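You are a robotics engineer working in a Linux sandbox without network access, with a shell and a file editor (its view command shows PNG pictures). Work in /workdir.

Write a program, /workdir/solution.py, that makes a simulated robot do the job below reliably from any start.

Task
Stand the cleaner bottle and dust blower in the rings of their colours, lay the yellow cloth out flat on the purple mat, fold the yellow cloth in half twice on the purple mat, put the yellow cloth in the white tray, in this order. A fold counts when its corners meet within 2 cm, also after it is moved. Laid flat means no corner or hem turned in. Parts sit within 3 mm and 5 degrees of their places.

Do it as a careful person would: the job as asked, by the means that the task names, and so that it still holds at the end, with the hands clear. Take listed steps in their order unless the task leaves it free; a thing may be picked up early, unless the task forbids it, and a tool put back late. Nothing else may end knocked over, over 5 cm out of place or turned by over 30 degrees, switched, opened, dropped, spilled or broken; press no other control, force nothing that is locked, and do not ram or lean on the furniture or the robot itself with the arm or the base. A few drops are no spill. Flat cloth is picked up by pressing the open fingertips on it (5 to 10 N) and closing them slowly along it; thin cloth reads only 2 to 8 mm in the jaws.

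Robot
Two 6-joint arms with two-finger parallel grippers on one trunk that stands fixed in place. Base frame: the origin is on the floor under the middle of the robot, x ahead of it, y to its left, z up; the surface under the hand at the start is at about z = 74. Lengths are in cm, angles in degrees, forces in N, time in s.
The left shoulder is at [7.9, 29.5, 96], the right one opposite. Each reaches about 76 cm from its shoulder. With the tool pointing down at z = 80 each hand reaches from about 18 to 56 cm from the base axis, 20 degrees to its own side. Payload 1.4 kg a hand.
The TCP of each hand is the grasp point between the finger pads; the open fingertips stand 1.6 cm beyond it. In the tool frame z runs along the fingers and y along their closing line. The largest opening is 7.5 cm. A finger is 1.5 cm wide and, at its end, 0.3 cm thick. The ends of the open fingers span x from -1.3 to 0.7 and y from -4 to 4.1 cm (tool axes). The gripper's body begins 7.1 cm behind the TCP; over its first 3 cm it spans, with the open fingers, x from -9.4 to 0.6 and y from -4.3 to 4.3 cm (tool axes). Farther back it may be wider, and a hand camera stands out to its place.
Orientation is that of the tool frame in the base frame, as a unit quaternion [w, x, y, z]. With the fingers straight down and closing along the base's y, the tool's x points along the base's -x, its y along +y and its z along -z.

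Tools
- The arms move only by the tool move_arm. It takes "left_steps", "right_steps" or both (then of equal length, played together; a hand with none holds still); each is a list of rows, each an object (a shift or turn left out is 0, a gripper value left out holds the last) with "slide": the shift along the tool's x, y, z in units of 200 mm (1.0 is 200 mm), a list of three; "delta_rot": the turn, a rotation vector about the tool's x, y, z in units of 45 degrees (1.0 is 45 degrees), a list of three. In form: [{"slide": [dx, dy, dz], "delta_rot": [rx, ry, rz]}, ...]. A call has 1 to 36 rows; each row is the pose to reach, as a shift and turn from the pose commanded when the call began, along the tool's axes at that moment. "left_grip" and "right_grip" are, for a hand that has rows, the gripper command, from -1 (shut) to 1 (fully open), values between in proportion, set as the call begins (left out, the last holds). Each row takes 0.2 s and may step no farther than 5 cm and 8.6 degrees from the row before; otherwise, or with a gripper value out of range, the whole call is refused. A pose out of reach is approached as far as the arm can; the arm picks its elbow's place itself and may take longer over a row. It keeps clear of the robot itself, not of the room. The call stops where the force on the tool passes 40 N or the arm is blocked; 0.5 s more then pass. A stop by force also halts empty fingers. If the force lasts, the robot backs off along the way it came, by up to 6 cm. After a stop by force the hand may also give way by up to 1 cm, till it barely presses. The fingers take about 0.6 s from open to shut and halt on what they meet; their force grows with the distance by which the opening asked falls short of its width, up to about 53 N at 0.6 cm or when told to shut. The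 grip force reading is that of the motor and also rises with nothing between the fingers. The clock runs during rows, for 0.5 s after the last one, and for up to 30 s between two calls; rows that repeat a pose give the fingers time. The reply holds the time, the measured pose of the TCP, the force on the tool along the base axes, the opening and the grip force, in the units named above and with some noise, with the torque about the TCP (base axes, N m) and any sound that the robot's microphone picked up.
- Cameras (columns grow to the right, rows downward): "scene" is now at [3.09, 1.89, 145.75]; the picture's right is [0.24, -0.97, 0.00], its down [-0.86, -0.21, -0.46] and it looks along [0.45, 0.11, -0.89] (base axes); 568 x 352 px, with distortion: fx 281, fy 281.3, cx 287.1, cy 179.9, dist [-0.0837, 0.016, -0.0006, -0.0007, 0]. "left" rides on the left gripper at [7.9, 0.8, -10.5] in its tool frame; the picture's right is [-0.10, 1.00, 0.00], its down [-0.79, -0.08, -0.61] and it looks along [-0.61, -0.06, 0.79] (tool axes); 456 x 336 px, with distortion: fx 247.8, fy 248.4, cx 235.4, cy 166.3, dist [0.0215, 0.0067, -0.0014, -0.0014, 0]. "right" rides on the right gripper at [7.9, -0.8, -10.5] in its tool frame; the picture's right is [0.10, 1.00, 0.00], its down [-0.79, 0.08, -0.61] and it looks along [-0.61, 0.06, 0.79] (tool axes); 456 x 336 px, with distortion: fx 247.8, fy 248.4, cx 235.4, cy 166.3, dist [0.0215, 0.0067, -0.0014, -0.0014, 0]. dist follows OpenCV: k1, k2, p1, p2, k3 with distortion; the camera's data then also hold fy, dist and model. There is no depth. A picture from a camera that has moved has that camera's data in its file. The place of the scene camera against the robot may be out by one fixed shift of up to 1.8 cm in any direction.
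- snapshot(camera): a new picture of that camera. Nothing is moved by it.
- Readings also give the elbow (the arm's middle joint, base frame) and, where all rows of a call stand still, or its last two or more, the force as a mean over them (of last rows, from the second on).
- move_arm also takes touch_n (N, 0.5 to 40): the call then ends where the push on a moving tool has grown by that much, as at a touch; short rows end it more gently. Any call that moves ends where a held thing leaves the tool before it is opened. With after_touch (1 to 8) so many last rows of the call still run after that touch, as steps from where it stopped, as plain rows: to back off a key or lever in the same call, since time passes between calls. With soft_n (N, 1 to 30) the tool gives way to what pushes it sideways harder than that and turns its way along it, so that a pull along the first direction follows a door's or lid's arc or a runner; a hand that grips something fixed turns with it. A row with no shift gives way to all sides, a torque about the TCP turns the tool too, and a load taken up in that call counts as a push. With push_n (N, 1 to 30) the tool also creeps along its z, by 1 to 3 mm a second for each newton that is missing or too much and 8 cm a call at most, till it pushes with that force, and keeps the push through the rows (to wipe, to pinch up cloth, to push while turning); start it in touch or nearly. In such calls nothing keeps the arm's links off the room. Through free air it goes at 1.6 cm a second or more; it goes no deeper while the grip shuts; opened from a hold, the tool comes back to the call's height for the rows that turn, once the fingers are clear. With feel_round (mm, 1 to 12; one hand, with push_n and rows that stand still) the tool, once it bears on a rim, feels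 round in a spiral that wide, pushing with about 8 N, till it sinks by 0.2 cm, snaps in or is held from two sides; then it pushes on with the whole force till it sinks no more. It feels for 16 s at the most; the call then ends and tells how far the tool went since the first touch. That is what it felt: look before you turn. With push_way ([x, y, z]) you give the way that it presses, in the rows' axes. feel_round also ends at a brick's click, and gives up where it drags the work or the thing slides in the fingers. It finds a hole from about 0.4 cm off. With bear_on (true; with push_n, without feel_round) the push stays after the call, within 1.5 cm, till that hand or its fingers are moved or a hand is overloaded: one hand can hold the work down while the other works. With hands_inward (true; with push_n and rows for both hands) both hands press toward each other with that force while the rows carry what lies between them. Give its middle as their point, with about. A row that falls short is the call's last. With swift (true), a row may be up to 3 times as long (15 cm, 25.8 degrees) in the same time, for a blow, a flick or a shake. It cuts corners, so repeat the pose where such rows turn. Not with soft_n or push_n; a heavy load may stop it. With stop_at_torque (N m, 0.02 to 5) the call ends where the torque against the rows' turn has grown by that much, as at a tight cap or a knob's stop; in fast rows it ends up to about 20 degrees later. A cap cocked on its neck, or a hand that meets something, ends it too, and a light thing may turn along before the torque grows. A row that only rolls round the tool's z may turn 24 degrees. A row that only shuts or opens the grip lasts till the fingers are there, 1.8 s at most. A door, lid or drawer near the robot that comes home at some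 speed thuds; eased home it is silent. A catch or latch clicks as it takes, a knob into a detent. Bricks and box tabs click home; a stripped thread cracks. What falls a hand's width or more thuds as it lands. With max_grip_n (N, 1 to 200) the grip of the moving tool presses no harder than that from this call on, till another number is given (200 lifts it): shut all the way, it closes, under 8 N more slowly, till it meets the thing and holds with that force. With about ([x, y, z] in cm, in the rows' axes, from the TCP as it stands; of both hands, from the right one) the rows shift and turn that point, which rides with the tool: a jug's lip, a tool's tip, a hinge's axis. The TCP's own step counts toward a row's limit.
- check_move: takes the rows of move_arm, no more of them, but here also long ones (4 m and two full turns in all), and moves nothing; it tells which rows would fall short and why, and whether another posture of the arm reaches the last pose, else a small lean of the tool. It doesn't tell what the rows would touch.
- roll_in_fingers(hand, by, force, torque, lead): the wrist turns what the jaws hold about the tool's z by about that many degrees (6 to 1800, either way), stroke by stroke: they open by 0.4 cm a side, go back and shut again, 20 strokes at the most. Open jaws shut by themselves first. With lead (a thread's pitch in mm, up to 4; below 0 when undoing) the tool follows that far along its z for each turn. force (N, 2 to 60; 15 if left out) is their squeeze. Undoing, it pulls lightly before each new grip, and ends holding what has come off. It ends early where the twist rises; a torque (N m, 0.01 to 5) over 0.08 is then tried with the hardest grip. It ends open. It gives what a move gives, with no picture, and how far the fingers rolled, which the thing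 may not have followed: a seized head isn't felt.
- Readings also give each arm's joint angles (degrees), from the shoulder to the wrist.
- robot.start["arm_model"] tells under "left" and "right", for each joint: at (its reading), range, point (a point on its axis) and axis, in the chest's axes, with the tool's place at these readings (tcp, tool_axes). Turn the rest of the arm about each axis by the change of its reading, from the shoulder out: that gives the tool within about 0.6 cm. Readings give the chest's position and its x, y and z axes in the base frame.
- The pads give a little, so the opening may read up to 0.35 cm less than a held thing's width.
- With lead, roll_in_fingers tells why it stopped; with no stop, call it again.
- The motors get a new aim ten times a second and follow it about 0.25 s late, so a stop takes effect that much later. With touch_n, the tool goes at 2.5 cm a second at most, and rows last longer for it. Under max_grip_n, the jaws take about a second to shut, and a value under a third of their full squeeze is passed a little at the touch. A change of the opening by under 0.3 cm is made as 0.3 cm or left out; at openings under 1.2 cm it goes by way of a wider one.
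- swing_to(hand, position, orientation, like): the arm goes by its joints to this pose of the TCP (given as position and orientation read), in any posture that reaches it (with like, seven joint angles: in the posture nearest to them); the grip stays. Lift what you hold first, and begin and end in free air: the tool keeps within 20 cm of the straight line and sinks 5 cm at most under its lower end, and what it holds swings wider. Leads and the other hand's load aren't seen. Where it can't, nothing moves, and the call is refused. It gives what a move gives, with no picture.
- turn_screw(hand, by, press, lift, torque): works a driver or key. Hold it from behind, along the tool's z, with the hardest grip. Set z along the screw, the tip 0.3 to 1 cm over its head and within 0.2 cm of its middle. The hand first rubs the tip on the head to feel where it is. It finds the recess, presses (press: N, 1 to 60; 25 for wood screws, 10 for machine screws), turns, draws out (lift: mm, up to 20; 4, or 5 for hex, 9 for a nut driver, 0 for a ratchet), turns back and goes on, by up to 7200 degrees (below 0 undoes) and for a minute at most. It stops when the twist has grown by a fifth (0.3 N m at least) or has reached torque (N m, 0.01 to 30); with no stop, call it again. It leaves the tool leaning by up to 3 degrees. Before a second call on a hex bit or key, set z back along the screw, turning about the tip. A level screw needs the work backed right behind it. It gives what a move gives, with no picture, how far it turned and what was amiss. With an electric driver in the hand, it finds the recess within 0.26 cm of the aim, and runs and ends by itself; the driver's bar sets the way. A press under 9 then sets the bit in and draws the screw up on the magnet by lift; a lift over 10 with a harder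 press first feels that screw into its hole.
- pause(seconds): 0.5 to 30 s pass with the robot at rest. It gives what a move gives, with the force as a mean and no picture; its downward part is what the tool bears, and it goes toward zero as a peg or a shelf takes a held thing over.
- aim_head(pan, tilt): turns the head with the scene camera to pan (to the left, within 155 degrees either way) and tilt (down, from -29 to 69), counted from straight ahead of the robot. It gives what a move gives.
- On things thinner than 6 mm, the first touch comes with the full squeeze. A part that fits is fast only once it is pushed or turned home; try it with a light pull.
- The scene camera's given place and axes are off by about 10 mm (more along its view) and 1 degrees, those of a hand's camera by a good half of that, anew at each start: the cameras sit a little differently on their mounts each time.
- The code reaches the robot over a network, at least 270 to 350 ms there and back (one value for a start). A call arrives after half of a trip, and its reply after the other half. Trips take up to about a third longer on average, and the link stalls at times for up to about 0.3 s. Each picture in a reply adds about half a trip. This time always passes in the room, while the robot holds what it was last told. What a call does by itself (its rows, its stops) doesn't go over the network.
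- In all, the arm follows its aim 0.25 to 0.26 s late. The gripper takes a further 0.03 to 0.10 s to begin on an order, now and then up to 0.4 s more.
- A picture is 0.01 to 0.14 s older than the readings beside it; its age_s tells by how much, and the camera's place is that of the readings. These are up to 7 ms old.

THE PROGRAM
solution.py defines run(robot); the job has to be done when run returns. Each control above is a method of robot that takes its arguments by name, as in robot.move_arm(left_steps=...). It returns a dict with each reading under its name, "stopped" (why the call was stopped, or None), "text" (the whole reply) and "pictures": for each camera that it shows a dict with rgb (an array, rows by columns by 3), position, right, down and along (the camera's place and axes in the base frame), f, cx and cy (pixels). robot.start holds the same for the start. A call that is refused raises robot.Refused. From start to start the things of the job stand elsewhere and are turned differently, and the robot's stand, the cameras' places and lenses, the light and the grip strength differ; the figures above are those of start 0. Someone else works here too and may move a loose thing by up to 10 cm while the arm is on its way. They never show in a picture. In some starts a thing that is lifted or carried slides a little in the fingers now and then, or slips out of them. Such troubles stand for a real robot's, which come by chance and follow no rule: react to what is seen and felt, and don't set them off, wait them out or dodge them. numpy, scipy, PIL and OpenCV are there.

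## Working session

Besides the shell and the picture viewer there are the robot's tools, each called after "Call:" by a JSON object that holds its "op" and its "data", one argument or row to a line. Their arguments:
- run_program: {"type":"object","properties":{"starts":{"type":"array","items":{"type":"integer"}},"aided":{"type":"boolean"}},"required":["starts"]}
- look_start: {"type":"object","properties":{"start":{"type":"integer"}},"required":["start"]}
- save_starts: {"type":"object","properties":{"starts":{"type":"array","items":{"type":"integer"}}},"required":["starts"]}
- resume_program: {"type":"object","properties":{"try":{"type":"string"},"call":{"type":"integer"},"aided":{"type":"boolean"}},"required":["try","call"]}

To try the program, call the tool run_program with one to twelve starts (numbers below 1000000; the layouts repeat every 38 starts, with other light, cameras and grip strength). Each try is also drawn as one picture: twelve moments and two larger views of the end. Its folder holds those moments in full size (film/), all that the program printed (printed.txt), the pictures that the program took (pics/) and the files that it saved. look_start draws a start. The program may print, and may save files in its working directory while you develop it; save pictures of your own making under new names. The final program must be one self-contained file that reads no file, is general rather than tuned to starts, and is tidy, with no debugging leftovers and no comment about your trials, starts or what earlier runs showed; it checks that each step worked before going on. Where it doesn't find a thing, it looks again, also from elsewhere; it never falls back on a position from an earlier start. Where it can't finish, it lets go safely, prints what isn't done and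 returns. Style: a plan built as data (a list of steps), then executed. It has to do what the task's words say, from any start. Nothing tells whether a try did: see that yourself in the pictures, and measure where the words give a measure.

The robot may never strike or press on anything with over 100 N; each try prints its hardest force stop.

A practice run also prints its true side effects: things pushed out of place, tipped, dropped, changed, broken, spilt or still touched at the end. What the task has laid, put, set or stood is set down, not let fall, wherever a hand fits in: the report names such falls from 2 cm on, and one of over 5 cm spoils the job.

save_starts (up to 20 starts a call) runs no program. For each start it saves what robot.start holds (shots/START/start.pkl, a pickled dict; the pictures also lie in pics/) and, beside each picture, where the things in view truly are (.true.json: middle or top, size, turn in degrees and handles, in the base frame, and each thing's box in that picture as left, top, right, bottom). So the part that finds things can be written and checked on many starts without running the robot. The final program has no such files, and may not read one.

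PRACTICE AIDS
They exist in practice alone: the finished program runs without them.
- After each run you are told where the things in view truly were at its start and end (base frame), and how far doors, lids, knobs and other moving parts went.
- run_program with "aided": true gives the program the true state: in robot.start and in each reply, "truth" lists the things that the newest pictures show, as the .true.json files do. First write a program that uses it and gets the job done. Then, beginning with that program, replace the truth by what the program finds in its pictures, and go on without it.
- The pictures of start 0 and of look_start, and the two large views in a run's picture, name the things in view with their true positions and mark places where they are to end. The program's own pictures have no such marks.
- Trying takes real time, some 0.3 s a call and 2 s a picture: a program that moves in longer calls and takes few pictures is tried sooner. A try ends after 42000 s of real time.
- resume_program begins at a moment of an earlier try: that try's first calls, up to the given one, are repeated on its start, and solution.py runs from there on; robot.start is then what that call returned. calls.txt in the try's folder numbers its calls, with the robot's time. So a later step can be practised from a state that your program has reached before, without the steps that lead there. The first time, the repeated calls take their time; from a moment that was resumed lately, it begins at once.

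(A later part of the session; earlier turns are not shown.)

```bash
cd /workdir && cat src/80_cloth.py
```

```text
# ---------------------------------------------------------------- handling the cloth

PINCH = 4.0             # the opening from which the cloth is pinched up
TIP_DEPTH = 3.5         # from a corner to the middle of a pinch that has both fingers on the cloth
GATHER = 4.7            # the opening from which a line across the cloth is pinched up
CLOSING = (3.8, 2.9, 2.0, 1.2, 0.6, 0)      # the openings by which the fingers close on that line
FIRM = 9                # the push that keeps both fingertips from slipping on the cloth
ROUNDS = 24             # how often the cloth is laid down anew at most, till it lies flat
SQUARE = SIDE / 2 * np.array([(-1, -1), (1, -1), (1, 1), (-1, 1)])
NEAR, FAR, LEFT, RIGHT = [3, 0], [2, 1], [2, 3], [0, 1]     # the corners that the left and the right hand take for a hem
BLUNT = 1.3             # how far the outline may stay from a corner of a flat cloth
FLAP = 2.7              # a corner that is turned in by less than this does not fall out by its weight
MARGIN = 8.0            # from a hem to the line by which the cloth is laid down
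EMPTY = 0.08            # the opening under which the jaws hold nothing


class Draper:
    """Pinches up the cloth, carries it over the mat and lets go of it."""

    def __init__(self, worker):
        self.worker = worker
        self.rig, self.survey, self.arms = worker.rig, worker.survey, worker.arms
        self.held = set()

    def survey_bench(self):
        """Looks at the cloth and chooses the line along which it is laid: before the robot, on the mat, clear of the tray."""
        view = self.worker.overview()
        self.worker.locate_tray(view)
        x, y = self.survey.to_mat(np.mean([arm.linkage.base for arm in self.arms.values()], 0))
        tray = self.survey.to_mat(self.worker.tray[0])[1] - TRAY[1] / 2
        middle = min(np.clip(y, -4.5, 2), tray - SIDE / 2 - 2)
        self.origin = np.array([x - 6, middle])
        self.near = -MAT[0] / 2 - self.origin[0]
        self.wall, self.mat_side, self.robot_line, self.tray_side = np.array([-52, -MAT[1] / 2, y, tray]) - middle
        return Sheet(view, self.survey)

    def spot(self, ahead, aside):
        return self.survey.from_mat(self.origin + [ahead, aside])

    def on_bench(self, point):
        return self.survey.to_mat(point) - self.origin

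    def on_mat(self, points):
        """Whether points lie on the mat or, where the tray leaves too little of it free, just beside it."""
        ahead, aside = self.on_bench(points).T
        return ahead.min() > self.near and aside.min() > min(self.mat_side, -SIDE / 2 - 2.4) and aside.max() < self.tray_side - 0.5

    def above(self, point, height, axes):
        """Fingertips at a height over a point."""
        return at(point, self.worker.table + height), axes

    def tips(self, hand, ahead, aside, height, yaw, lean=8, tilt=0):
        """Fingertips over a spot of the bench, tilted its forward way; the yaw counts from there, as far as the wrist turns."""
        spot = self.spot(ahead, aside)
        way = self.arms[hand].bearing_to(spot)
        axes = facing(way + np.clip(wrap(self.survey.mat_yaw + yaw - way), -105, 105), lean)
        return self.above(spot, height, turn(at(heading(self.survey.mat_yaw - 90), 0) * tilt) @ axes)

    def touching(self, point, axes, height):
        """The tool's pose that has the fingertips at a height over a point."""
        return at(point, self.worker.table + height) - TIP * axes[:, 2], axes

    def place_of(self, hand):
        return self.worker.tips(hand)[0][:2]

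    def fingertips(self, hand):
        position, axes = self.arms[hand].pose
        return position + TIP * axes[:, 2]

    def height(self, hand):
        return self.fingertips(hand)[2] - self.worker.table

    def sheet(self, camera="scene", height=0.2):
        return Sheet(self.survey.look(camera), self.survey, height)

    def postures(self, hand, point, ridge, twists=(0, 12, -12, 25, -25)):
        """Ways to pinch at a point, facing along the ridge that is to rise, the best first: merit and the tool's axes."""
        options = []
        for twist in twists:
            for lean in (-20, -8, 0, 8, 16, 24, 31, 38, 44):
                axes = facing(bearing(ridge) + twist, lean)
                margin = self.worker.margin(hand, [self.touching(point, axes, height) for height in (0, 7)])
                options.append((min(margin, 1.5) - 0.03 * abs(wrap(twist, 180)) - 0.01 * abs(lean - 8), axes))
        return sorted(options, key=lambda option: -option[0])

    def pair_postures(self, points, ridges, **wishes):
        """Merit and axes of the best way for both hands to pinch at once."""
        options = [[(merit, axes, self.arms[hand].balls(self.touching(points[hand], axes, 0)))
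                    for merit, axes in self.postures(hand, points[hand], ridges[hand], **wishes)[:14]] for hand in HANDS]
        pairs = [((a[0], b[0], min(room_between(a[2], b[2]) - ARMS_APART - 2, 1.5)), a[1], b[1]) for a in options[0] for b in options[1]]
        merits, *axes = max(pairs, key=lambda pair: 2 * min(pair[0]) + sum(pair[0]))
        return min(merits), dict(zip(HANDS, axes))

    def hover(self, points, axes, height=6.0, opening=PINCH):
        """Brings the fingers over their points, the nearer one first unless the other hand is in its way."""
        goals = {hand: self.touching(point, axes[hand], height) for hand, point in points.items()}
        for hand in sorted(goals, key=lambda hand: (self.worker.margin(hand, [goals[hand]]) < 0, goals[hand][0][0])):
            if not self.worker.travel(hand, goals[hand], opening=opening, hold=1, max_grip_n=200):
                raise Setback("the hands do not get at the yellow cloth")

    def bear_down(self, hands, force, shifts=None, step=0.8, **options):
        """Keeps the fingertips pressed on the table, at rest or while they slide."""
        down = unit(np.mean([self.arms[hand].told[1].T @ -UP for hand in hands], 0))
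        self.rig.move({hand: shifted(self.arms[hand].goal, at(shifts[hand], 0) if shifts else 0) for hand in hands},
                      step=step, push_n=force, push_way=down.tolist(), **options)

    def settle(self, hands, force):
        """Lowers the fingertips till they bear on what is under them."""
        for _ in range(4):
            before = {hand: self.height(hand) for hand in hands}
            self.bear_down(hands, force, hold=3)
            if all(before[hand] - self.height(hand) < 0.3 for hand in hands):
                return

    def press(self, points, axes, force, stack=0.0):
        """Sets the fingertips down on the cloth."""
        for height, step in ((2.4, 2), (0.7, 0.8)):
            self.rig.move({hand: self.touching(points[hand], axes[hand], stack + height) for hand in points}, step=step, exact=True)
        self.settle(points, force)

    def slide(self, shifts, force=4, step=0.8):
        """Slides the pressed fingertips, and the top layer of the cloth with them; friction makes the arms trail their command."""
        goals = {hand: self.fingertips(hand)[:2] + shift for hand, shift in shifts.items()}
        ways, ahead = {hand: unit(shift) for hand, shift in shifts.items()}, {hand: -length(shift) for hand, shift in shifts.items()}
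        for share in (1, 0.6, 0.6, 0.6, 0.6, 0.6, 0.6, 0.6):
            rests = {hand: (goal - self.fingertips(hand)[:2]) @ ways[hand] for hand, goal in goals.items()}
            rests = {hand: max(share * rest, 0.3) for hand, rest in rests.items() if rest > 0.15 and ahead[hand] < 2.5}
            if not rests:
                break
            self.bear_down(rests, force, {hand: rest * ways[hand] for hand, rest in rests.items()}, step, hold=1)
            ahead.update({hand: ahead[hand] + rest for hand, rest in rests.items()})
        self.bear_down(ways, force, {hand: -0.6 * max(ahead[hand], 0) * way for hand, way in ways.items()})

    def gather(self, hands, openings, force=FIRM):
        """Closes the pressed fingertips along the cloth, from one opening to the next."""
        places = {hand: self.fingertips(hand)[:2] for hand in hands}
        for opening in openings:
            shifts = {hand: 1.5 * (place - self.fingertips(hand)[:2]) for hand, place in places.items()}
            self.bear_down(hands, force, shifts, hold=1 if opening else 5, opening=opening)

    def pinch(self, points, axes, openings=(0,), force=7):
        """Presses the open fingertips on the cloth and closes them along it; where that leaves them empty, once more."""
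        for push in (force, FIRM):
            self.press(points, axes, push)
            self.gather(points, openings, push)
            self.held.update(points)
            if not self.worker.sweep({hand: [self.above(self.place_of(hand), 1.8, axes[hand])] for hand in points}, step=1):
                self.rig.grip(points, 0)
            points = {hand: points[hand] for hand in points if self.arms[hand].gap < EMPTY}
            if not points:
                return
            self.held.difference_update(points)
            self.rig.grip(points, PINCH + 1)
        raise Setback("the fingers came up empty")

    def pinch_line(self, points, axes):
        """Pinches up a line across the flat cloth with both hands, slowly, so that one even ridge rises."""
        self.hover(points, axes, 4, GATHER)
        self.pinch(points, axes, CLOSING, FIRM)

    def carry(self, ways, **options):
        if not self.worker.sweep(ways, **options) or any(self.arms[hand].gap < EMPTY for hand in self.held):
            raise Setback("the yellow cloth did not come along")

    def rise(self, hands, height=8.0):
        self.held.difference_update(hands)
        self.worker.sweep({hand: [shifted(self.worker.tips(hand), up * UP) for up in (1.5, height)] for hand in hands})

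    def lower(self, hands, height):
        self.worker.sweep({hand: [self.above(self.place_of(hand), height, self.worker.tips(hand)[1])] for hand in hands},
                          step=0.6, exact=True)

    def release(self, *hands):
        """Lets go just over the table, so that no fold is pressed into the cloth."""
        self.lower(hands, 1.2)
        self.rig.grip(hands, PINCH)
        self.rise(hands)

    def put_down(self):
        """Lays down whatever the hands still hold, and gets them clear of it."""
        holding = [hand for hand in HANDS if hand in self.held and self.arms[hand].gap >= EMPTY]
        for hand in HANDS:
            if hand not in holding and not self.worker.is_parked(hand):
                self.rig.grip([hand], PINCH)
                self.rise([hand], max(2, 10 - self.height(hand)))
                self.worker.park(hand)
        if holding:
            middle = self.on_bench(np.mean([self.place_of(hand) for hand in holding], 0))
            shift = self.spot(*np.clip(middle, (32, self.wall + 28), (52, self.tray_side - 18))) - self.spot(*middle)
            self.worker.sweep({hand: [self.above(self.place_of(hand) + shift, height, self.worker.tips(hand)[1])
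                                      for height in (max(self.height(hand), 7), 2)] for hand in holding})
            self.release(*holding)
        self.held.clear()


class Spreader(Draper):
    """Lays the cloth out flat. A fold that is pressed stays in it, so corners are left to hang and to trail."""

    def middle(self):
        return self.on_bench((self.place_of("left") + self.place_of("right")) / 2)

    def apart(self):
        return length(self.place_of("left") - self.place_of("right"))

    def carry_pair(self, stations, yaws, **options):
        """Carries the cloth between both hands; a station gives ahead, aside, height, their distance and their tilt."""
        self.carry({hand: [self.tips(hand, ahead, aside + SIGN[hand] * span / 2, height, yaw, tilt=tilt)
                           for ahead, aside, height, span, tilt in stations] for hand, yaw in zip(HANDS, yaws)}, **options)

    def take(self, hand, point, axes):
        self.hover({hand: point}, {hand: axes})
        self.pinch({hand: point}, {hand: axes})

    def take_heap(self, hand, sheet, attempt):
        """Pinches the heap well inside its outline, if the hand gets there."""
        for point in sheet.inner_points()[attempt % 3::3]:
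            merit, axes = self.postures(hand, point, heading(self.arms[hand].bearing_to(point) - 20))[0]
            if merit > 0.5:
                self.take(hand, point, axes)
                return True
        return False

    def take_tip(self, tip, inward):
        """Pinches a tip of the outline with the right hand, facing out of the cloth, after a look from close by."""
        merit, axes = self.postures("right", tip + TIP_DEPTH * inward, -inward, (0, 12, -12, 25, -25, 40, -40))[0]
        if merit < -0.5:
            raise Setback("no hand gets at the yellow cloth")
        self.hover({"right": tip + TIP_DEPTH * inward}, {"right": axes}, 5)
        self.pinch({"right": self.sheet("right").tip_near(tip, -inward) + TIP_DEPTH * inward}, {"right": axes})

    def fetch(self):
        """Lifts the cloth with the left hand and lays it where the right one gets at it."""
        here = self.on_bench(self.place_of("left"))
        self.carry({"left": [self.tips("left", *here, 20, -20), self.tips("left", 34, min(here[1], 12), 46, -30),
                             self.tips("left", 34, 6, 30, -30), self.tips("left", 36, -10, 3, -40)]})
        self.release("left")

    def trail(self):
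        """Lets the cloth hang from the right hand and trails it over the bench; a corner ends farthest from the hand."""
        start = np.array([38.0, min(self.tray_side - 11, 17)])
        yaw = -math.degrees(math.asin(min((start[1] - self.wall - 14) / 52, 1)))
        start[0] -= 14 * heading(yaw)[0]
        here = self.on_bench(self.place_of("right"))
        self.carry({"right": [shifted(self.worker.tips("right"), 9 * UP), self.tips("right", *(here + start) / 2, 36, 0, 25),
                              self.tips("right", *start, 51, yaw, 35)]}, step=2.8, hold=4)
        self.carry({"right": [self.tips("right", *(start + far * heading(yaw)), height, yaw, lean)
                              for far, height, lean in ((7, 45, 35), (41, 8, 15), (52, 2.5, 8))]})

    def change_ends(self, sheet):
        """Lets go of the trailed cloth and pinches its farthest tip instead."""
        tip, inward, _ = sheet.corner(length(sheet.points - self.place_of("right")).argmax())
        self.release("right")
        self.take_tip(tip, inward)

    def take_shoulder(self, failed):
        """Trails the cloth till it is as long as its diagonal, so that a corner is held, and pinches it with the left hand too."""
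        for _ in range(5):
            self.trail()
            sheet = self.sheet()
            if length(sheet.points - self.place_of("right")).max() > DIAGONAL - 9:
                taken = self.take_second(self.shoulders(sheet), failed)
                if taken:
                    return failed + taken
            self.change_ends(sheet)
            failed = []
        raise Setback("no corner of the yellow cloth is to be found")

    def shoulders(self, sheet):
        """Places for the left hand where the trailed cloth is widest, about a hem's length from the right one, with their merit."""
        held, found = self.place_of("right"), []
        distances = length(sheet.points - held)
        for side in (1, -1):
            way = side * left_of(unit(sheet.points[distances.argmax()] - held))
            shoulder = sheet.points[np.where((distances > 25) & (distances < SIDE), sheet.points @ way, -np.inf).argmax()]
            found.append((min((shoulder - held) @ way, 10), shoulder - 2.4 * way + 1.5 * unit(held - shoulder)))
        return found

    def next_corners(self, sheet):
        """Places for the left hand at a corner that lies at the near end of a hem from the right one, with their merit."""
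        held, found = self.place_of("right"), []
        for index in sheet.tips():
            tip, _, angle = sheet.corner(index)
            if 27 < length(tip - held) < SIDE + 1 and angle < 120 and self.on_bench(tip)[0] < self.on_bench(held)[0] - 18:
                found.append((-self.on_bench(tip)[1] / 5, sheet.side_grip(index, held, -1, 5.5)[0]))
        return found

    def take_second(self, places, failed=()):
        """Pinches the best of some places with the left hand, facing the right one, but none where that has failed; gives the place."""
        options = [(worth, point, *self.postures("left", point, self.place_of("right") - point)[0]) for worth, point in places
                   if all(length(point - known) > 5 for known in failed)]
        options = [(worth + 3 * merit, point, axes) for worth, point, merit, axes in options if merit > -0.5]
        if options:
            _, point, axes = max(options, key=lambda option: option[0])
            self.take("left", point, axes)
            return [point]
        return []

    def lay_roughly(self):
        """Hangs the cloth up between both hands and lays it down away from the robot; the left hand lets go."""
        span, yaws = self.apart() + 0.5, (-80, -60)
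        near, aside = max(self.near + 2, 25), min(self.tray_side - 12 - span / 2, 0)
        pivot, shares = self.place_of("right"), np.array([0.33, 0.67, 1])
        ways = self.survey.mat_yaw + 110 + (1 - shares) * wrap(bearing(self.place_of("left") - pivot) - self.survey.mat_yaw - 110)
        self.carry({hand: [self.above(pivot + reach * heading(way), 12 * share, self.worker.tips(hand)[1]) for way, share in zip(ways, shares)]
                    for hand, reach in zip(HANDS, (span - 1, 0))})
        self.carry_pair([(near + 3, aside, 39, span - 0.5, 0), (near, aside, 37, span, 0)], yaws, hold=4)
        self.carry_pair([(near + 1, aside, 33, span, 0), (near + 27, aside, 7, span, 15), (61, aside, 2, span - 0.3, 20)], yaws)
        self.release("left")
        self.worker.park("left")

    def open_out(self, sheet, attempt):
        """Gets a corner of the heap into the right hand and lays the cloth down by that and a second place, till a hem lies clean."""
        if not self.take_heap("right", sheet, attempt):
            if not self.take_heap("left", sheet, attempt):
                raise Setback("no hand gets at the yellow cloth")
            return self.fetch()
        places, failed = [], []
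        for _ in range(5):
            if not self.take_second(places):
                failed = self.take_shoulder(failed)
            self.lay_roughly()
            sheet = self.sheet()
            if any(flaw < 1.5 and way < 0 for flaw, way, _ in self.hems_of(sheet)):
                break
            places = self.next_corners(sheet)
        self.release("right")

    def hems_of(self, sheet):
        """Stretches of the outline that may be the near or the far hem, the cleanest first: flaw, the way out across it, its ends."""
        tips, found = sheet.tips(), []
        for ends in itertools.permutations(tips, 2):
            chord = np.diff(self.on_bench(sheet.points[list(ends)]), axis=0)[0]
            if 26 < length(chord) < SIDE + 2 and abs(unit(chord)[1]) > 0.7 and sheet.bulge(*ends) < 6:
                angles = sum(max(abs(sheet.corner(index)[2] - 95) - 15, 0) for index in ends)
                found.append((max(SIDE - 2 - length(chord), 0) + max(sheet.bulge(*ends) - 1.6, 0) + angles / 10, np.sign(chord[1]), ends))
        return sorted(found)

    def lay(self, way, margin, flip):
        """Hangs the cloth up by a line near a hem and lays it down that way, away from the robot or toward it.

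        The hands go back as the margin lands, so that its hem trails too; this leaves a pleat behind it."""
        span, leaf, drag, yaws = min(self.apart() + 2, SIDE - 2.5), SIDE - margin, margin + 3, (-90, 90)
        free = max(self.near + 19.5, 44.8) - way * SIDE / 2
        end, tilt = free + way * (leaf - 0.55 * drag), 33 * way
        back = end - 0.58 * margin * way
        lifted = [(*(self.middle() - [6 * way * (-1) ** flip, 0]), 12, self.apart(), 0)]
        self.carry_pair(lifted + [(free + 4.5 * way, 0, leaf + 3, span, 0), (free - 4.5 * way, 0, leaf + 2, span, 0)], yaws, hold=3)
        self.carry_pair([(free - 3.5 * way, 0, leaf - 1.5, span, 0), (free + way * (leaf - drag - 2.5), 0, drag + 1, span, tilt),
                         (end, 0, drag, span, tilt)], yaws, step=1.8)
        self.carry_pair([(end, 0, margin - 0.5, span, tilt), (back, 0, margin - 4.5, span, tilt), (back, 0, 2.2, span, tilt)], yaws, step=1.2)
        self.rig.grip(HANDS, 3)
        self.worker.sweep({hand: [shifted(self.worker.tips(hand), at(-2 * way * heading(self.survey.mat_yaw), 2.5))] for hand in HANDS})
        self.rise(HANDS)

    def lay_by_hem(self, sheet, lays):
        """Lays the cloth down anew by the cleanest hem that the hands get at, and draws that hem to its place.

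        A small flap that could not be stroked out lies underneath, so then the cloth is turned over."""
        options = []
        for flaw, way, ends in self.hems_of(sheet)[:4]:
            grips = [sheet.side_grip(index, sheet.points[far], side, MARGIN) for index, far, side in zip(ends, ends[::-1], (-1, 1))]
            points = {hand: point for hand, (point, _) in zip(HANDS, grips[::-int(way)])}
            merit, axes = self.pair_postures(points, {hand: points[other(hand)] - points[hand] for hand in HANDS}, twists=(0, 12, -12))
            if merit > 0 and flaw < 6:
                options.append((flaw + 0.2 * way + 0.5 * lays.count(way), way, np.mean([margin for _, margin in grips]), points, axes))
        if not options:
            return False
        _, way, margin, points, axes = min(options, key=lambda option: option[0])
        flip = bool(lays) and sheet.share > 0.9 and BLUNT < Quad(sheet, self.survey.mat_yaw).blunt.max() < FLAP
        way *= (-1) ** flip
        lays.append(way)
        self.pinch_line(points, axes)
        self.lay(way, margin, flip)
        self.stretch(Quad(self.survey_bench(), self.survey.mat_yaw), FAR if way > 0 else NEAR)
        return True

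    def square_for(self, tips, pair):
        """The corners of the flat cloth in a good place, as near as can be to most of these tips; a near or far pair hardly counts."""
        model, trust = SQUARE @ [1, 1j], np.array([0.01 if k in pair and pair in (NEAR, FAR) else 1 for k in range(4)])
        tips, weights = self.on_bench(tips) @ [1, 1j], trust
        for _ in range(12):
            middle, centre = np.average([tips, model], 1, weights)
            spin = np.exp(1j * np.clip(np.angle(weights @ ((tips - middle) * np.conj(model - centre))), -0.13, 0.13))
            square = middle + (model - centre) * spin
            weights = trust / np.maximum(np.abs(square - tips), 0.4)
        square = np.c_[square.real, square.imag]
        square += np.minimum([66, min(self.tray_side - 1.5, SIDE / 2 + 4)] - square.max(0), 0)
        square += np.maximum([max(self.near + 1.2, 24), max(self.mat_side + 1, -SIDE / 2 - 4)] - square.min(0), 0)
        return np.array([self.spot(*corner) for corner in square])

    def stretch(self, quad, pair):
        """Presses on two corners and draws them taut and then to where they belong, which pulls the pleats out."""
        square = self.square_for(quad.tips, pair)
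        outward = unit(square - square.mean(0))[pair]
        beyond = np.maximum(((quad.tips - quad.corners)[pair] * outward).sum(1, keepdims=True), 0)
        points, shifts = quad.tips[pair] - (1.85 + np.minimum(beyond, 0.8)) * outward, (square - quad.tips)[pair] + 0.5 * outward
        ends = dict(zip(HANDS, points + shifts))
        merit, axes = self.pair_postures(ends, {hand: end - self.arms[hand].linkage.base for hand, end in ends.items()},
                                         twists=(0, 25, -25, 50, -50))
        if merit < 0:
            return False
        self.hover(dict(zip(HANDS, points)), axes, 5, 0)
        self.press(dict(zip(HANDS, points)), axes, 4, 0.3)
        along = unit(points[0] - points[1])
        taut = np.outer(shifts @ along, along)
        for part in (taut, shifts - taut):
            self.slide(dict(zip(HANDS, part)))
        self.rise(HANDS, 6)
        return True

    def smooth(self, quad, k):
        """Pins the cloth with one fingertip and strokes a corner out with the other by opening the hand."""
        hand, corner, out = HANDS[k < 2], quad.corners[k], -unit(quad.hems(k).sum(0))
        merit, axes = self.postures(hand, corner - 3 * out, left_of(out), (0, 15, -15, 30, -30, 180, 165, -165, 150, -150))[0]
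        if merit < 0:
            return False
        way = unit(axes[:2, 1]) * np.sign(axes[:2, 1] @ out)
        axes = turn(at(left_of(way), 0) * -2) @ axes
        start = corner - 6.8 * way - 0.7 * np.clip(-8 * axes[2, 0], -1, 1) * axes[:2, 0]
        self.hover({hand: start}, {hand: axes}, 4, 0)
        self.press({hand: start}, {hand: axes}, 5)
        for opening in (2.5, 5, JAWS):
            self.bear_down([hand], 5, {hand: start + opening / 2 * way - self.fingertips(hand)[:2]}, 0.7, hold=1, opening=opening)
        self.rise([hand], 5)
        return True

    def remedies(self, quad, lays):
        """What may be done about the flaws of a cloth that lies open, each with how much it promises."""
        short = SIDE - length(np.roll(quad.tips, -1, 0) - quad.tips)
        if short.max() > 15 or quad.blunt.max() > 4:
            return []
        found = [(2 * blunt, self.smooth, k) for k, blunt in enumerate(quad.blunt) if BLUNT < blunt and (blunt < FLAP or lays > 2)]
        for pair in (NEAR, FAR, LEFT, RIGHT):
            square = self.square_for(quad.tips, pair)
            needs = (square - quad.tips)[pair]
            gain = (needs * unit(square - square.mean(0))[pair]).sum() + 0.5 * length(needs).sum()
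            gain += SIDE - length(np.subtract(*quad.tips[pair]))
            if gain > 2 and quad.blunt[pair].max() < FLAP and (pair in (NEAR, FAR) or min(short[0], short[2]) < 5):
                found.append((gain - 2, self.stretch, pair))
        return found

    def mend(self, sheet, lays, tried):
        """Tries the best remedy; one that has been tried is tried again only if the cloth has since come to lie more open."""
        quad = Quad(sheet, self.survey.mat_yaw)
        for _, act, place in sorted(self.remedies(quad, lays), key=lambda remedy: -remedy[0]):
            if sheet.share > tried.get((act, str(place)), 0) + 0.04:
                tried[act, str(place)] = sheet.share
                if act(quad, place):
                    return True
        return False

    def is_flat(self, sheet):
        """Whether the cloth lies flat on the mat, where it can be folded."""
        quad = Quad(sheet, self.survey.mat_yaw)
        ahead, aside = self.on_bench(quad.middle)
        return (quad.measures(SIDE, SIDE, 1.1) and quad.ragged < 1.0 and quad.blunt.max() < BLUNT and self.on_mat(quad.corners) and
                40 < ahead < 51 and abs(aside) < 4.5 and abs(wrap(bearing(quad.ahead) - self.survey.mat_yaw)) < 12)

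    def within_reach(self):
        """Whether each hand gets at its side of the place where the cloth is to lie."""
        return all(length(self.spot(45, sign * SIDE / 2) - self.arms[hand].linkage.base) < 55 for hand, sign in SIGN.items())

    def spread(self):
        """Opens the heap, lays it down by a hem and mends what is left, till the cloth lies flat."""
        heaps, lays, tried = 0, [], {}
        for _ in range(ROUNDS):
            try:
                sheet = self.survey_bench()
                if not self.within_reach():
                    raise Trouble("the mat is out of one hand's reach")
                if self.is_flat(sheet):
                    return
                if lays and sheet.share > 0.6 and self.mend(sheet, len(lays), tried):
                    continue
                tried = {}
                if not (sheet.share > 0.6 and self.lay_by_hem(sheet, lays)):
                    heaps, lays = heaps + 1, []
                    self.open_out(sheet, heaps - 1)
            except Setback:
                self.put_down()
        if not self.is_flat(self.survey_bench()):
            raise Trouble("the yellow cloth does not lie flat")
```

```bash
cd /workdir && cat dev/hooks.py dev/x.py dev/y.py
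```

```text
import pickle, time, sys, os
TAGS = []; TAG = [None]; WORK = []
LOG = []
OUT = open('dbg.txt', 'w')
np.set_printoptions(suppress=True, linewidth=220, precision=2)
def dbg(*a): print('[%d]' % len(LOG), *a, file=OUT, flush=True)
_call = Rig.call
def _logged(self, name, **kw):
    t0 = time.time()
    r = _call(self, name, **kw)
    LOG.append((name, {k: (v if not k.endswith('_steps') else len(v)) for k, v in kw.items()}, {k: v for k, v in r.items() if k != 'text'}, time.time() - t0))
    if name == 'snapshot':
        f = sys._getframe(1); names = []
        while f and len(names) < 1:
            if f.f_code.co_name not in ('look', 'sheet', 'overview', 'g', 'call', '<lambda>'): names.append(f.f_code.co_name)
            f = f.f_back
        TAGS.append((TAG[0] or names[0], len(LOG))); TAG[0] = None
        c = next((t for t in r.get('truth', []) if 'cloth' in t['name']), None)
        if c and kw['camera'] == 'scene' and WORK and WORK[0].tray and WORK[1:]: dbg('  <%s>' % TAGS[-1][0], cloth_text(c))
    for k, v in r.items():
        if 'out of reach' in k: dbg('   REACH', k[:10], v[:120])
    if r.get('stopped') and not (kw.get('touch_n') and 'as much as was asked' in r['stopped']): dbg('   STOPPED', r['stopped'][:150])
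    return r
Rig.call = _logged
def truth(robot, key, top=False):
    for r in [l[2] for l in LOG[::-1]] + [robot.start]:
        for t in r.get('truth', []):
            if key in t['name'] and ('top' in t) == top: return t
def dump(robot, extra=None):
    os.makedirs('img', exist_ok=True)
    for n, l in enumerate(LOG):
        for c, pic in l[2].get('pictures', {}).items():
            name = 'img/%d%s.png' % (n + 1, c); cv2.imwrite(name, np.asarray(pic['rgb'])[..., ::-1]); pic['rgb'] = name
    pickle.dump(dict(start=robot.start, log=LOG, extra=extra), open('log.pkl', 'wb'))
def short(v):
    if isinstance(v, Shape): return v.name
    if isinstance(v, View): return '<%s>' % getattr(v, 'name', '')
    if isinstance(v, np.ndarray):
        if v.shape == (3, 3): return 'R(z=%s)' % v[:, 2].round(2)
        return str(v.round(2)) if v.size < 13 else '<%s>' % (v.shape,)
    if isinstance(v, (tuple, list)): return '(' + ', '.join(short(x) for x in v[:6]) + ')'
    if isinstance(v, dict): return '{' + ', '.join(f'{short(k)}: {short(x)}' for k, x in v.items()) + '}'
    if isinstance(v, (float, np.floating)): return '%.2f' % v
    return str(v)[:40]
def trace(cls, *names, args=False):
    for name in names:
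        def make(f, name):
            def g(self, *a, **k):
                t0 = time.process_time(); r = f(self, *a, **k)
                dbg(name, short(a) if args else '', '->', short(r), '(%.1fs)' % (time.process_time() - t0) if time.process_time() - t0 > 1 else ''); return r
            return g
        setattr(cls, name, make(getattr(cls, name), name))
def save_state(w, name):
    sv = w.survey
    pickle.dump(dict(state=sv.state, prior=sv.prior, mounts=sv.mounts, tray=w.tray, poses={t.name: p for t, p in w.poses.items()}, told={h: a.told for h, a in w.arms.items()},
                     start={k: v for k, v in w.rig.robot.start.items() if k in ('arm_model', 'chest position')}, call=len(LOG)), open(name + '.pkl', 'wb'))
    dbg('saved', name)
def load_state(robot, path):
    S = pickle.load(open('/workdir/runs/' + path + '.pkl', 'rb'))
    robot.start.update(S['start'])
    w = Worker(robot); sv = w.survey; sv.state, sv.prior, sv.mounts, w.tray = S['state'], S['prior'], S['mounts'], S['tray']
    for t in RINGS:
        if t.name in S['poses']: w.poses[t] = S['poses'][t.name]
    for h, a in w.arms.items(): a.offsets = sv.state[sv.PARTS[h]][:6]; a.told = S['told'][h]
    return w
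def now(): return next((l[2]['t'] for l in LOG[::-1] if 't' in l[2]), 0)
def own(C):
    w = WORK[0]; tm = truth(w.rig.robot, 'mat', True); C = np.array(C, float)
    return at(w.survey.from_mat((C[:, :2] - tm['top'][:2]) @ turn([0, 0, 45 * round(w.survey.mat_yaw / 45)])[:2, :2]), C[:, 2] - 74) if tm else C
def cloth_text(c):
    C = own(c['own_corners'])
    return 't=%.0f open %.2f top %.1f ' % (now(), c['lies_open'], c['top_z'] - 74) + ' '.join('(%.1f %.1f %.1f)' % tuple(p) for p in C) + ' sides ' + str(length(C - np.roll(C, -1, 0)).round(1))
def peek(tag, cam='scene'):
    TAG[0] = tag; return WORK[0].survey.look(cam)
def after(cls, name, f):
    old = getattr(cls, name)
    def g(self, *a, **k):
        r = old(self, *a, **k); f(self, r, *a, **k); return r
    setattr(cls, name, g)
def before(cls, name, f):
    old = getattr(cls, name)
    def g(self, *a, **k):
        f(self, *a, **k); return old(self, *a, **k)
    setattr(cls, name, g)
def start_number(): return int(os.getcwd().split('start')[-1])
def watch_margin(w, ways, **k):
    for h, way in ways.items():
        rows = in_steps([w.tips(h)], zip(way), 4, 20); m = [w.margin(h, [w.reaching(h, r[0])]) for r in rows]
        if min(m) < 0.3: dbg('   margin', h, '%.1f' % min(m), 'at', rows[int(np.argmin(m))][0][0])
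before(Worker, 'sweep', watch_margin)
import traceback
def true_cloth():
    c = next((t for t in LOG[-1][2].get('truth', []) if 'cloth' in t['name']), None)
    return (own(c['own_corners']), c) if c else (None, None)
def gaps_text(kind, way=None):
    C, c = true_cloth()
    if C is None: return ''
    C = C @ turn([0, 0, bearing(way) if way is not None else WORK[0].survey.mat_yaw + (FIRST_WAY if kind == 1 else SECOND_WAY - 90)])
    D = length(C[:, None] - C[None])
    if kind == 1:
        pairs = min((((0, 1), (2, 3)), ((0, 3), (1, 2))), key=lambda p: max(D[q] for q in p))
        out = []
        for a, b in sorted(pairs, key=lambda q: -C[q[0], 1]):
            if C[a, 2] < C[b, 2]: a, b = b, a
            out.append('%.2f (%.1f %.1f %.1f)' % (D[a, b], *(C[a] - C[b])))
        return 'max %.2f  L %s R %s' % (max(D[q] for q in pairs), *out)
    m = C.mean(0) * [1, 1, 0]
    return 'max %.2f ' % D.max() + ' '.join('(%.1f %.1f %.1f)' % tuple(p - m) for p in C[np.argsort(-C[:, 2])])
def quad_text(s, q):
    t = 'ang %s tipsides %s ' % (q.angles.round(), length(q.tips - np.roll(q.tips, -1, 0)).round(1)) + 'sides %s ragged %.1f blunt %s mid %s yaw %.0f' % (q.sides.round(1), q.ragged, q.blunt.round(1), s.on_bench(q.middle).round(1), bearing(q.ahead) - s.survey.mat_yaw)
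    return t
_sb = Setback.__init__
def _setback(self, *a):
    f = sys._getframe(1); names = []
    while f and len(names) < 4: names.append(f.f_code.co_name); f = f.f_back
    dbg('  !! SETBACK', *a, '<'.join(names)); Exception.__init__(self, *a)
Setback.__init__ = _setback
def _init(s, r, robot):
    if not WORK: WORK.append(s)
after(Worker, '__init__', _init)
def _stood(s, r, thing):
    dbg('== stood', thing.name, 't=%.0f' % now())
    if thing is BLOWER: WORK.append(1); save_state(s.worker, 'stood')
after(Stander, 'stand', _stood)
def announce(cls, *names):
    for n in names: before(cls, n, lambda s, *a, n=n, **k: dbg('-- %s' % n, short([x for x in a if isinstance(x, (float, int, str))]), 't=%.0f' % now()))
announce(Spreader, 'trail', 'fetch', 'lay', 'lay_roughly', 'open_out')
announce(Draper, 'put_down')
announce(Folder, 'fold_once', 'fold_twice', 'draw_into_tray')
after(Draper, 'pinch', lambda s, r, points, axes, *a, **k: dbg('   pinched', ' '.join('%s %s yaw %.0f lean %.0f gap %.2f' % (h, s.on_bench(p).round(1), wrap(bearing(axes[h][:2, 1]) - 90), math.degrees(math.acos(min(1, -axes[h][2, 2]))), s.arms[h].gap) for h, p in points.items())))
def _flat(s, r, sheet):
    q = Quad(sheet, s.survey.mat_yaw); dbg('   flat?', r, 'share %.2f' % sheet.share, quad_text(s, q))
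    if r: dbg('== FLAT t=%.0f' % now(), cloth_text(true_cloth()[1]) if true_cloth()[1] else ''); save_state(s.worker, 'flat')
after(Spreader, 'is_flat', _flat)
after(Spreader, 'hems_of', lambda s, r, sheet: dbg('   hems', ' '.join('%.1f:%s-%s' % (f, s.on_bench(sheet.points[a]).round(), s.on_bench(sheet.points[b]).round()) for f, w, (a, b) in r[:3])))
_lying = Folder.lying
def lying(s, way, depth, width, leeway, what):
    caller = sys._getframe(1).f_code.co_name
    TAG[0] = what.replace(' ', '_'); sb = s.survey_bench
    def spy():
        sheet = sb(); dbg('   lying', what, quad_text(s, Quad(sheet, s.survey.mat_yaw + way)))
        return sheet
    s.survey_bench = spy
    try: return _lying(s, way, depth, width, leeway, what)
    finally: del s.survey_bench
Folder.lying = lying
after(Folder, 'lying_in_tray', lambda s, r: dbg('   in tray', quad_text(s, r), 't=%.0f' % now()))
PEEKS = [True]
def ends_text(s, hand, along):
    C = true_cloth()[0]
    if C is None: return ''
    D = length(C[:, :2] - s.fingertips(hand)[:2]); side = (C[:, :2] - s.fingertips(hand)[:2]) @ along
    return '%s gap %.2f +%s -%s' % (hand, s.arms[hand].gap, D[side > 0].round(1), D[side < 0].round(1))
def _fold(s, ahead, end, way, tilt):
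    if PEEKS: peek('pinched'); dbg('   held', *[ends_text(s, h, ahead) for h in HANDS])
def resumed(robot, state):
    w = load_state(robot, state); WORK.append(1); open('state.txt', 'w').write(state)
    for a in w.arms.values(): a.told = a.read; a.adrift = True
    w.rig.move({h: a.goal for h, a in w.arms.items()})
    return w
def run_number(): return int(os.getcwd().split('/')[-1].split('_')[0])
whole = run
def guarded(f):
    def run(robot):
        try: f(robot)
        except (Trouble, Setback) as e: dbg('TROUBLE', e); peek('trouble')
        except Exception: dbg('CRASH', traceback.format_exc())
        finally: dbg('== END t=%.0f' % now()); dump(robot, TAGS)
    return run


after(Folder, 'hem_misses', lambda s, r, *a: dbg('   misses L %.2f R %.2f' % (r['left'], r['right'])))
after(Folder, 'scoop', lambda s, r: dbg('   scooped gap', s.arms['left'].gap, 'tips in %.1f' % r[1], 'h %.1f' % s.height('left')))
before(Draper, 'slide', lambda s, shifts, *a, **k: dbg('   slide', *['%s %s by %s' % (h, s.on_bench(s.fingertips(h)).round(), v.round(1)) for h, v in shifts.items()]))
for _n in ('stretch', 'smooth'):
    after(Spreader, _n, lambda s, r, q, place, n=_n: dbg('-- %s' % n, place, 'done' if r else 'NOT REACHED', 't=%.0f' % now()))
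def true_thing(thing): return next((t for t in LOG[-1][2].get('truth', []) + LOG[-2][2].get('truth', []) if thing.name in t['name']), None)
def _sight(s, r, hand, thing, hold, spot=None):
    t = true_thing(thing); tm = truth(s.rig.robot, 'mat', True); txt = ''
    if r:
        foot, frame = s.held_pose(hand, r[0]); A = turn([0, 0, bearing(s.worker.arms[hand].pose[1][:, 1]) - 90])
        txt += ' hold %s tilt %s' % (r[0][0].round(1), np.degrees((frame[:, 2] @ A)[:2]).round())
        if spot is not None: txt += ' off %s' % ((foot - r[1]) @ A)
        if spot is not None and t and tm: txt += ' ERR %s' % ((foot + frame[:, 2] * thing.height / 2 - r[1] - (np.array(t['centre']) - tm['top'] - [-1.6, 43.3 if thing is BOTTLE else 33.3, .4])) @ A)
    dbg('   sight', txt, 'true tilt', t and t['tilt'])
after(Stander, 'sight', _sight)
after(Stander, 'stands', lambda s, r, v, t: dbg('   stands', v.name, r))
after(Stander, 'locate', lambda s, r, t, *a: dbg('-- locate', t.name, (s.poses[t][0] + s.poses[t][1][:, 2] * t.height / 2).round(1), s.poses[t][1][:, 2], 'true', {k: v for k, v in (truth(s.rig.robot, t.name) or {}).items() if k in ('centre', 'tilt')}, 't=%.0f' % now()))
after(Stander, 'pick', lambda s, r, h, t, g: dbg('-- pick', h, short(r)))
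after(Stander, 'set_down', lambda s, r, h, t, hold, spot, ring: dbg('-- set_down ring', ring, r[0]))
after(Stander, 'lower', lambda s, r, *a: dbg('   lower %.2f' % r))
def corners_now(d, tag='c'):
    peek(tag); return true_cloth()[0]
IDX = {}
def hands_text(d): return ' '.join('%s %s gap %.2f' % (h, (d.fingertips(h) - UP * d.worker.table).round(2), d.arms[h].gap) for h in HANDS)
def name_corners(d):
    C = d.on_bench(true_cloth()[0]); m = C.mean(0)
    for k, p in enumerate(C): IDX['TB'[int(p[0] > m[0])] + 'RL'[int(p[1] > m[1])]] = k
    dbg('corners', IDX)
def layers(tag):
    C = true_cloth()[0]
    if C is None or len(IDX) < 4: return
    P = {n: C[k, :2] for n, k in IDX.items()}; left = unit(P['BL'] - P['BR']); A = np.c_[-left_of(left), left]
    dbg('>> %s L %s R %s lens T %.1f B %.1f z %s' % (tag, (P['TL'] - P['BL']) @ A, (P['TR'] - P['BR']) @ A, length(P['TL'] - P['TR']), length(P['BL'] - P['BR']), C[[IDX[n] for n in ('TL', 'BL', 'TR', 'BR')], 2]))
    return P, A
def packet(tag, way):
    C = true_cloth()[0]
    if C is None or len(IDX) < 4: return
    C = C[[IDX[n] for n in ('TL', 'BL', 'BR', 'TR')]]; Q = (C - C[0] * [1, 1, 0]) @ turn([0, 0, way]) * [-1, 1, 1]
    dbg('>> %s max %.2f' % (tag, length(C[:, None] - C).max()), ' '.join('(%.1f %.1f %.1f)' % tuple(p) for p in Q))
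def _middle(s, r, hand, place, inward, axes):
    C = true_cloth()[0]; t = ''
    if C is not None:
        K = C[np.argsort((C[:, :2] - place) @ inward)]; K = K[:2] if length(K[0] - K[3]) > 34 and abs((K[0] - K[3])[:2] @ inward) > 20 else K
        t = 'true along %.2f' % ((K[:, :2].mean(0) - place) @ left_of(inward))
    dbg('   middle', hand, 'along %.2f in %.2f' % ((r - place) @ left_of(inward), (r - place) @ inward), t)
after(Folder, 'middle_of', _middle)
_lying2 = Folder.lying
def lying(s, way, depth, width, leeway, what):
    try: return _lying2(s, way, depth, width, leeway, what)
    finally:
        if what == 'flat' and true_cloth()[0] is not None: name_corners(s)
        elif what == 'folded': layers('strip')
        elif what == 'folded twice': packet('PACKET', s.survey.mat_yaw + SECOND_WAY)
Folder.lying = lying
after(Folder, 'lying_in_tray', lambda s, r: packet('TRAY', s.worker.tray[1] + 90))
def _pressed(s, r, points, axes, *a):
    if isinstance(s, Folder): dbg('   pressed', *['%s off %s h %.2f' % (h, (s.fingertips(h)[:2] - p) @ axes[h][:2, :2], s.height(h)) for h, p in points.items()])
after(Draper, 'press', _pressed)
def _heels(s, hand, point, axes, *a):
    f = sys._getframe(2).f_locals
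    if 'edge' in f: dbg('   hem miss %.2f' % f['edge'], 'PUSH' if a[1:] else '')
before(Folder, 'press_heels', _heels)
def _notch(s, r, camera='scene', *a):
    f = sys._getframe(2).f_locals
    if 'heel' in f:
        try: dbg('   notch %.2f sides' % (r.edge_offset(f['heel'][:2] + 3 * f['inward'], f['inward'], 5, 1.5, 0) + 3), np.array([r.edge_offset(f['heel'][:2] + k * left_of(f['inward']), f['inward'], 3) for k in (4.5, -4.5)]))
        except Setback: pass
after(Folder, 'sheet', _notch)
def _ridge(s, r, hands, openings, *a):
    if PEEKS and sys._getframe(2).f_code.co_name == 'pinch_ridge': dbg('   shut', hands_text(s))
after(Folder, 'gather', _ridge)
SEEN = [0]
def _looked(s, r, hand, quad, k, *a):
    SEEN[0] = length(r).min(initial=9); dbg('   corner', hand, k, r[length(r).argmin()] if len(r) else None, '%.2f' % SEEN[0])
after(Folder, 'look_at_corner', _looked)
after(Folder, 'side_miss', lambda s, r, q: dbg('   side miss %.2f' % r))
def _carried(s, r, ways, **k):
    if not (isinstance(s, Folder) and PEEKS): return
    caller = sys._getframe(2).f_code.co_name
    if caller == 'fold':
        f = sys._getframe(2).f_locals; peek('carried')
        if f['tilt']: packet('carried', bearing(f['way']))
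        else: layers('carried')
        dbg('     ', hands_text(s))
    else: peek('drawn'); packet('drawn', s.worker.tray[1] + 90)
after(Draper, 'carry', _carried)
def _scooped(s, r):
    if PEEKS: peek('scooped', 'left'); packet('scooped', bearing(r[0]))
after(Folder, 'scoop', _scooped)
def _layers(s, h):
    dbg('   layers', h, 'gap', s.arms[h].gap, 'h %.2f' % s.height(h))
    if PEEKS: peek('layers', h); layers('pinched ' + h)
after(Folder, 'pinch_ridge', lambda s, r, *a: [_layers(s, h) for h in HANDS])
def _held(s, ahead, end, way, run_up, tilt):
    if PEEKS and not tilt: peek('pinched', 'left'); peek('pinched', 'right'); dbg('   held', *[ends_text(s, h, ahead) for h in HANDS])
before(Folder, 'fold', _held)
```

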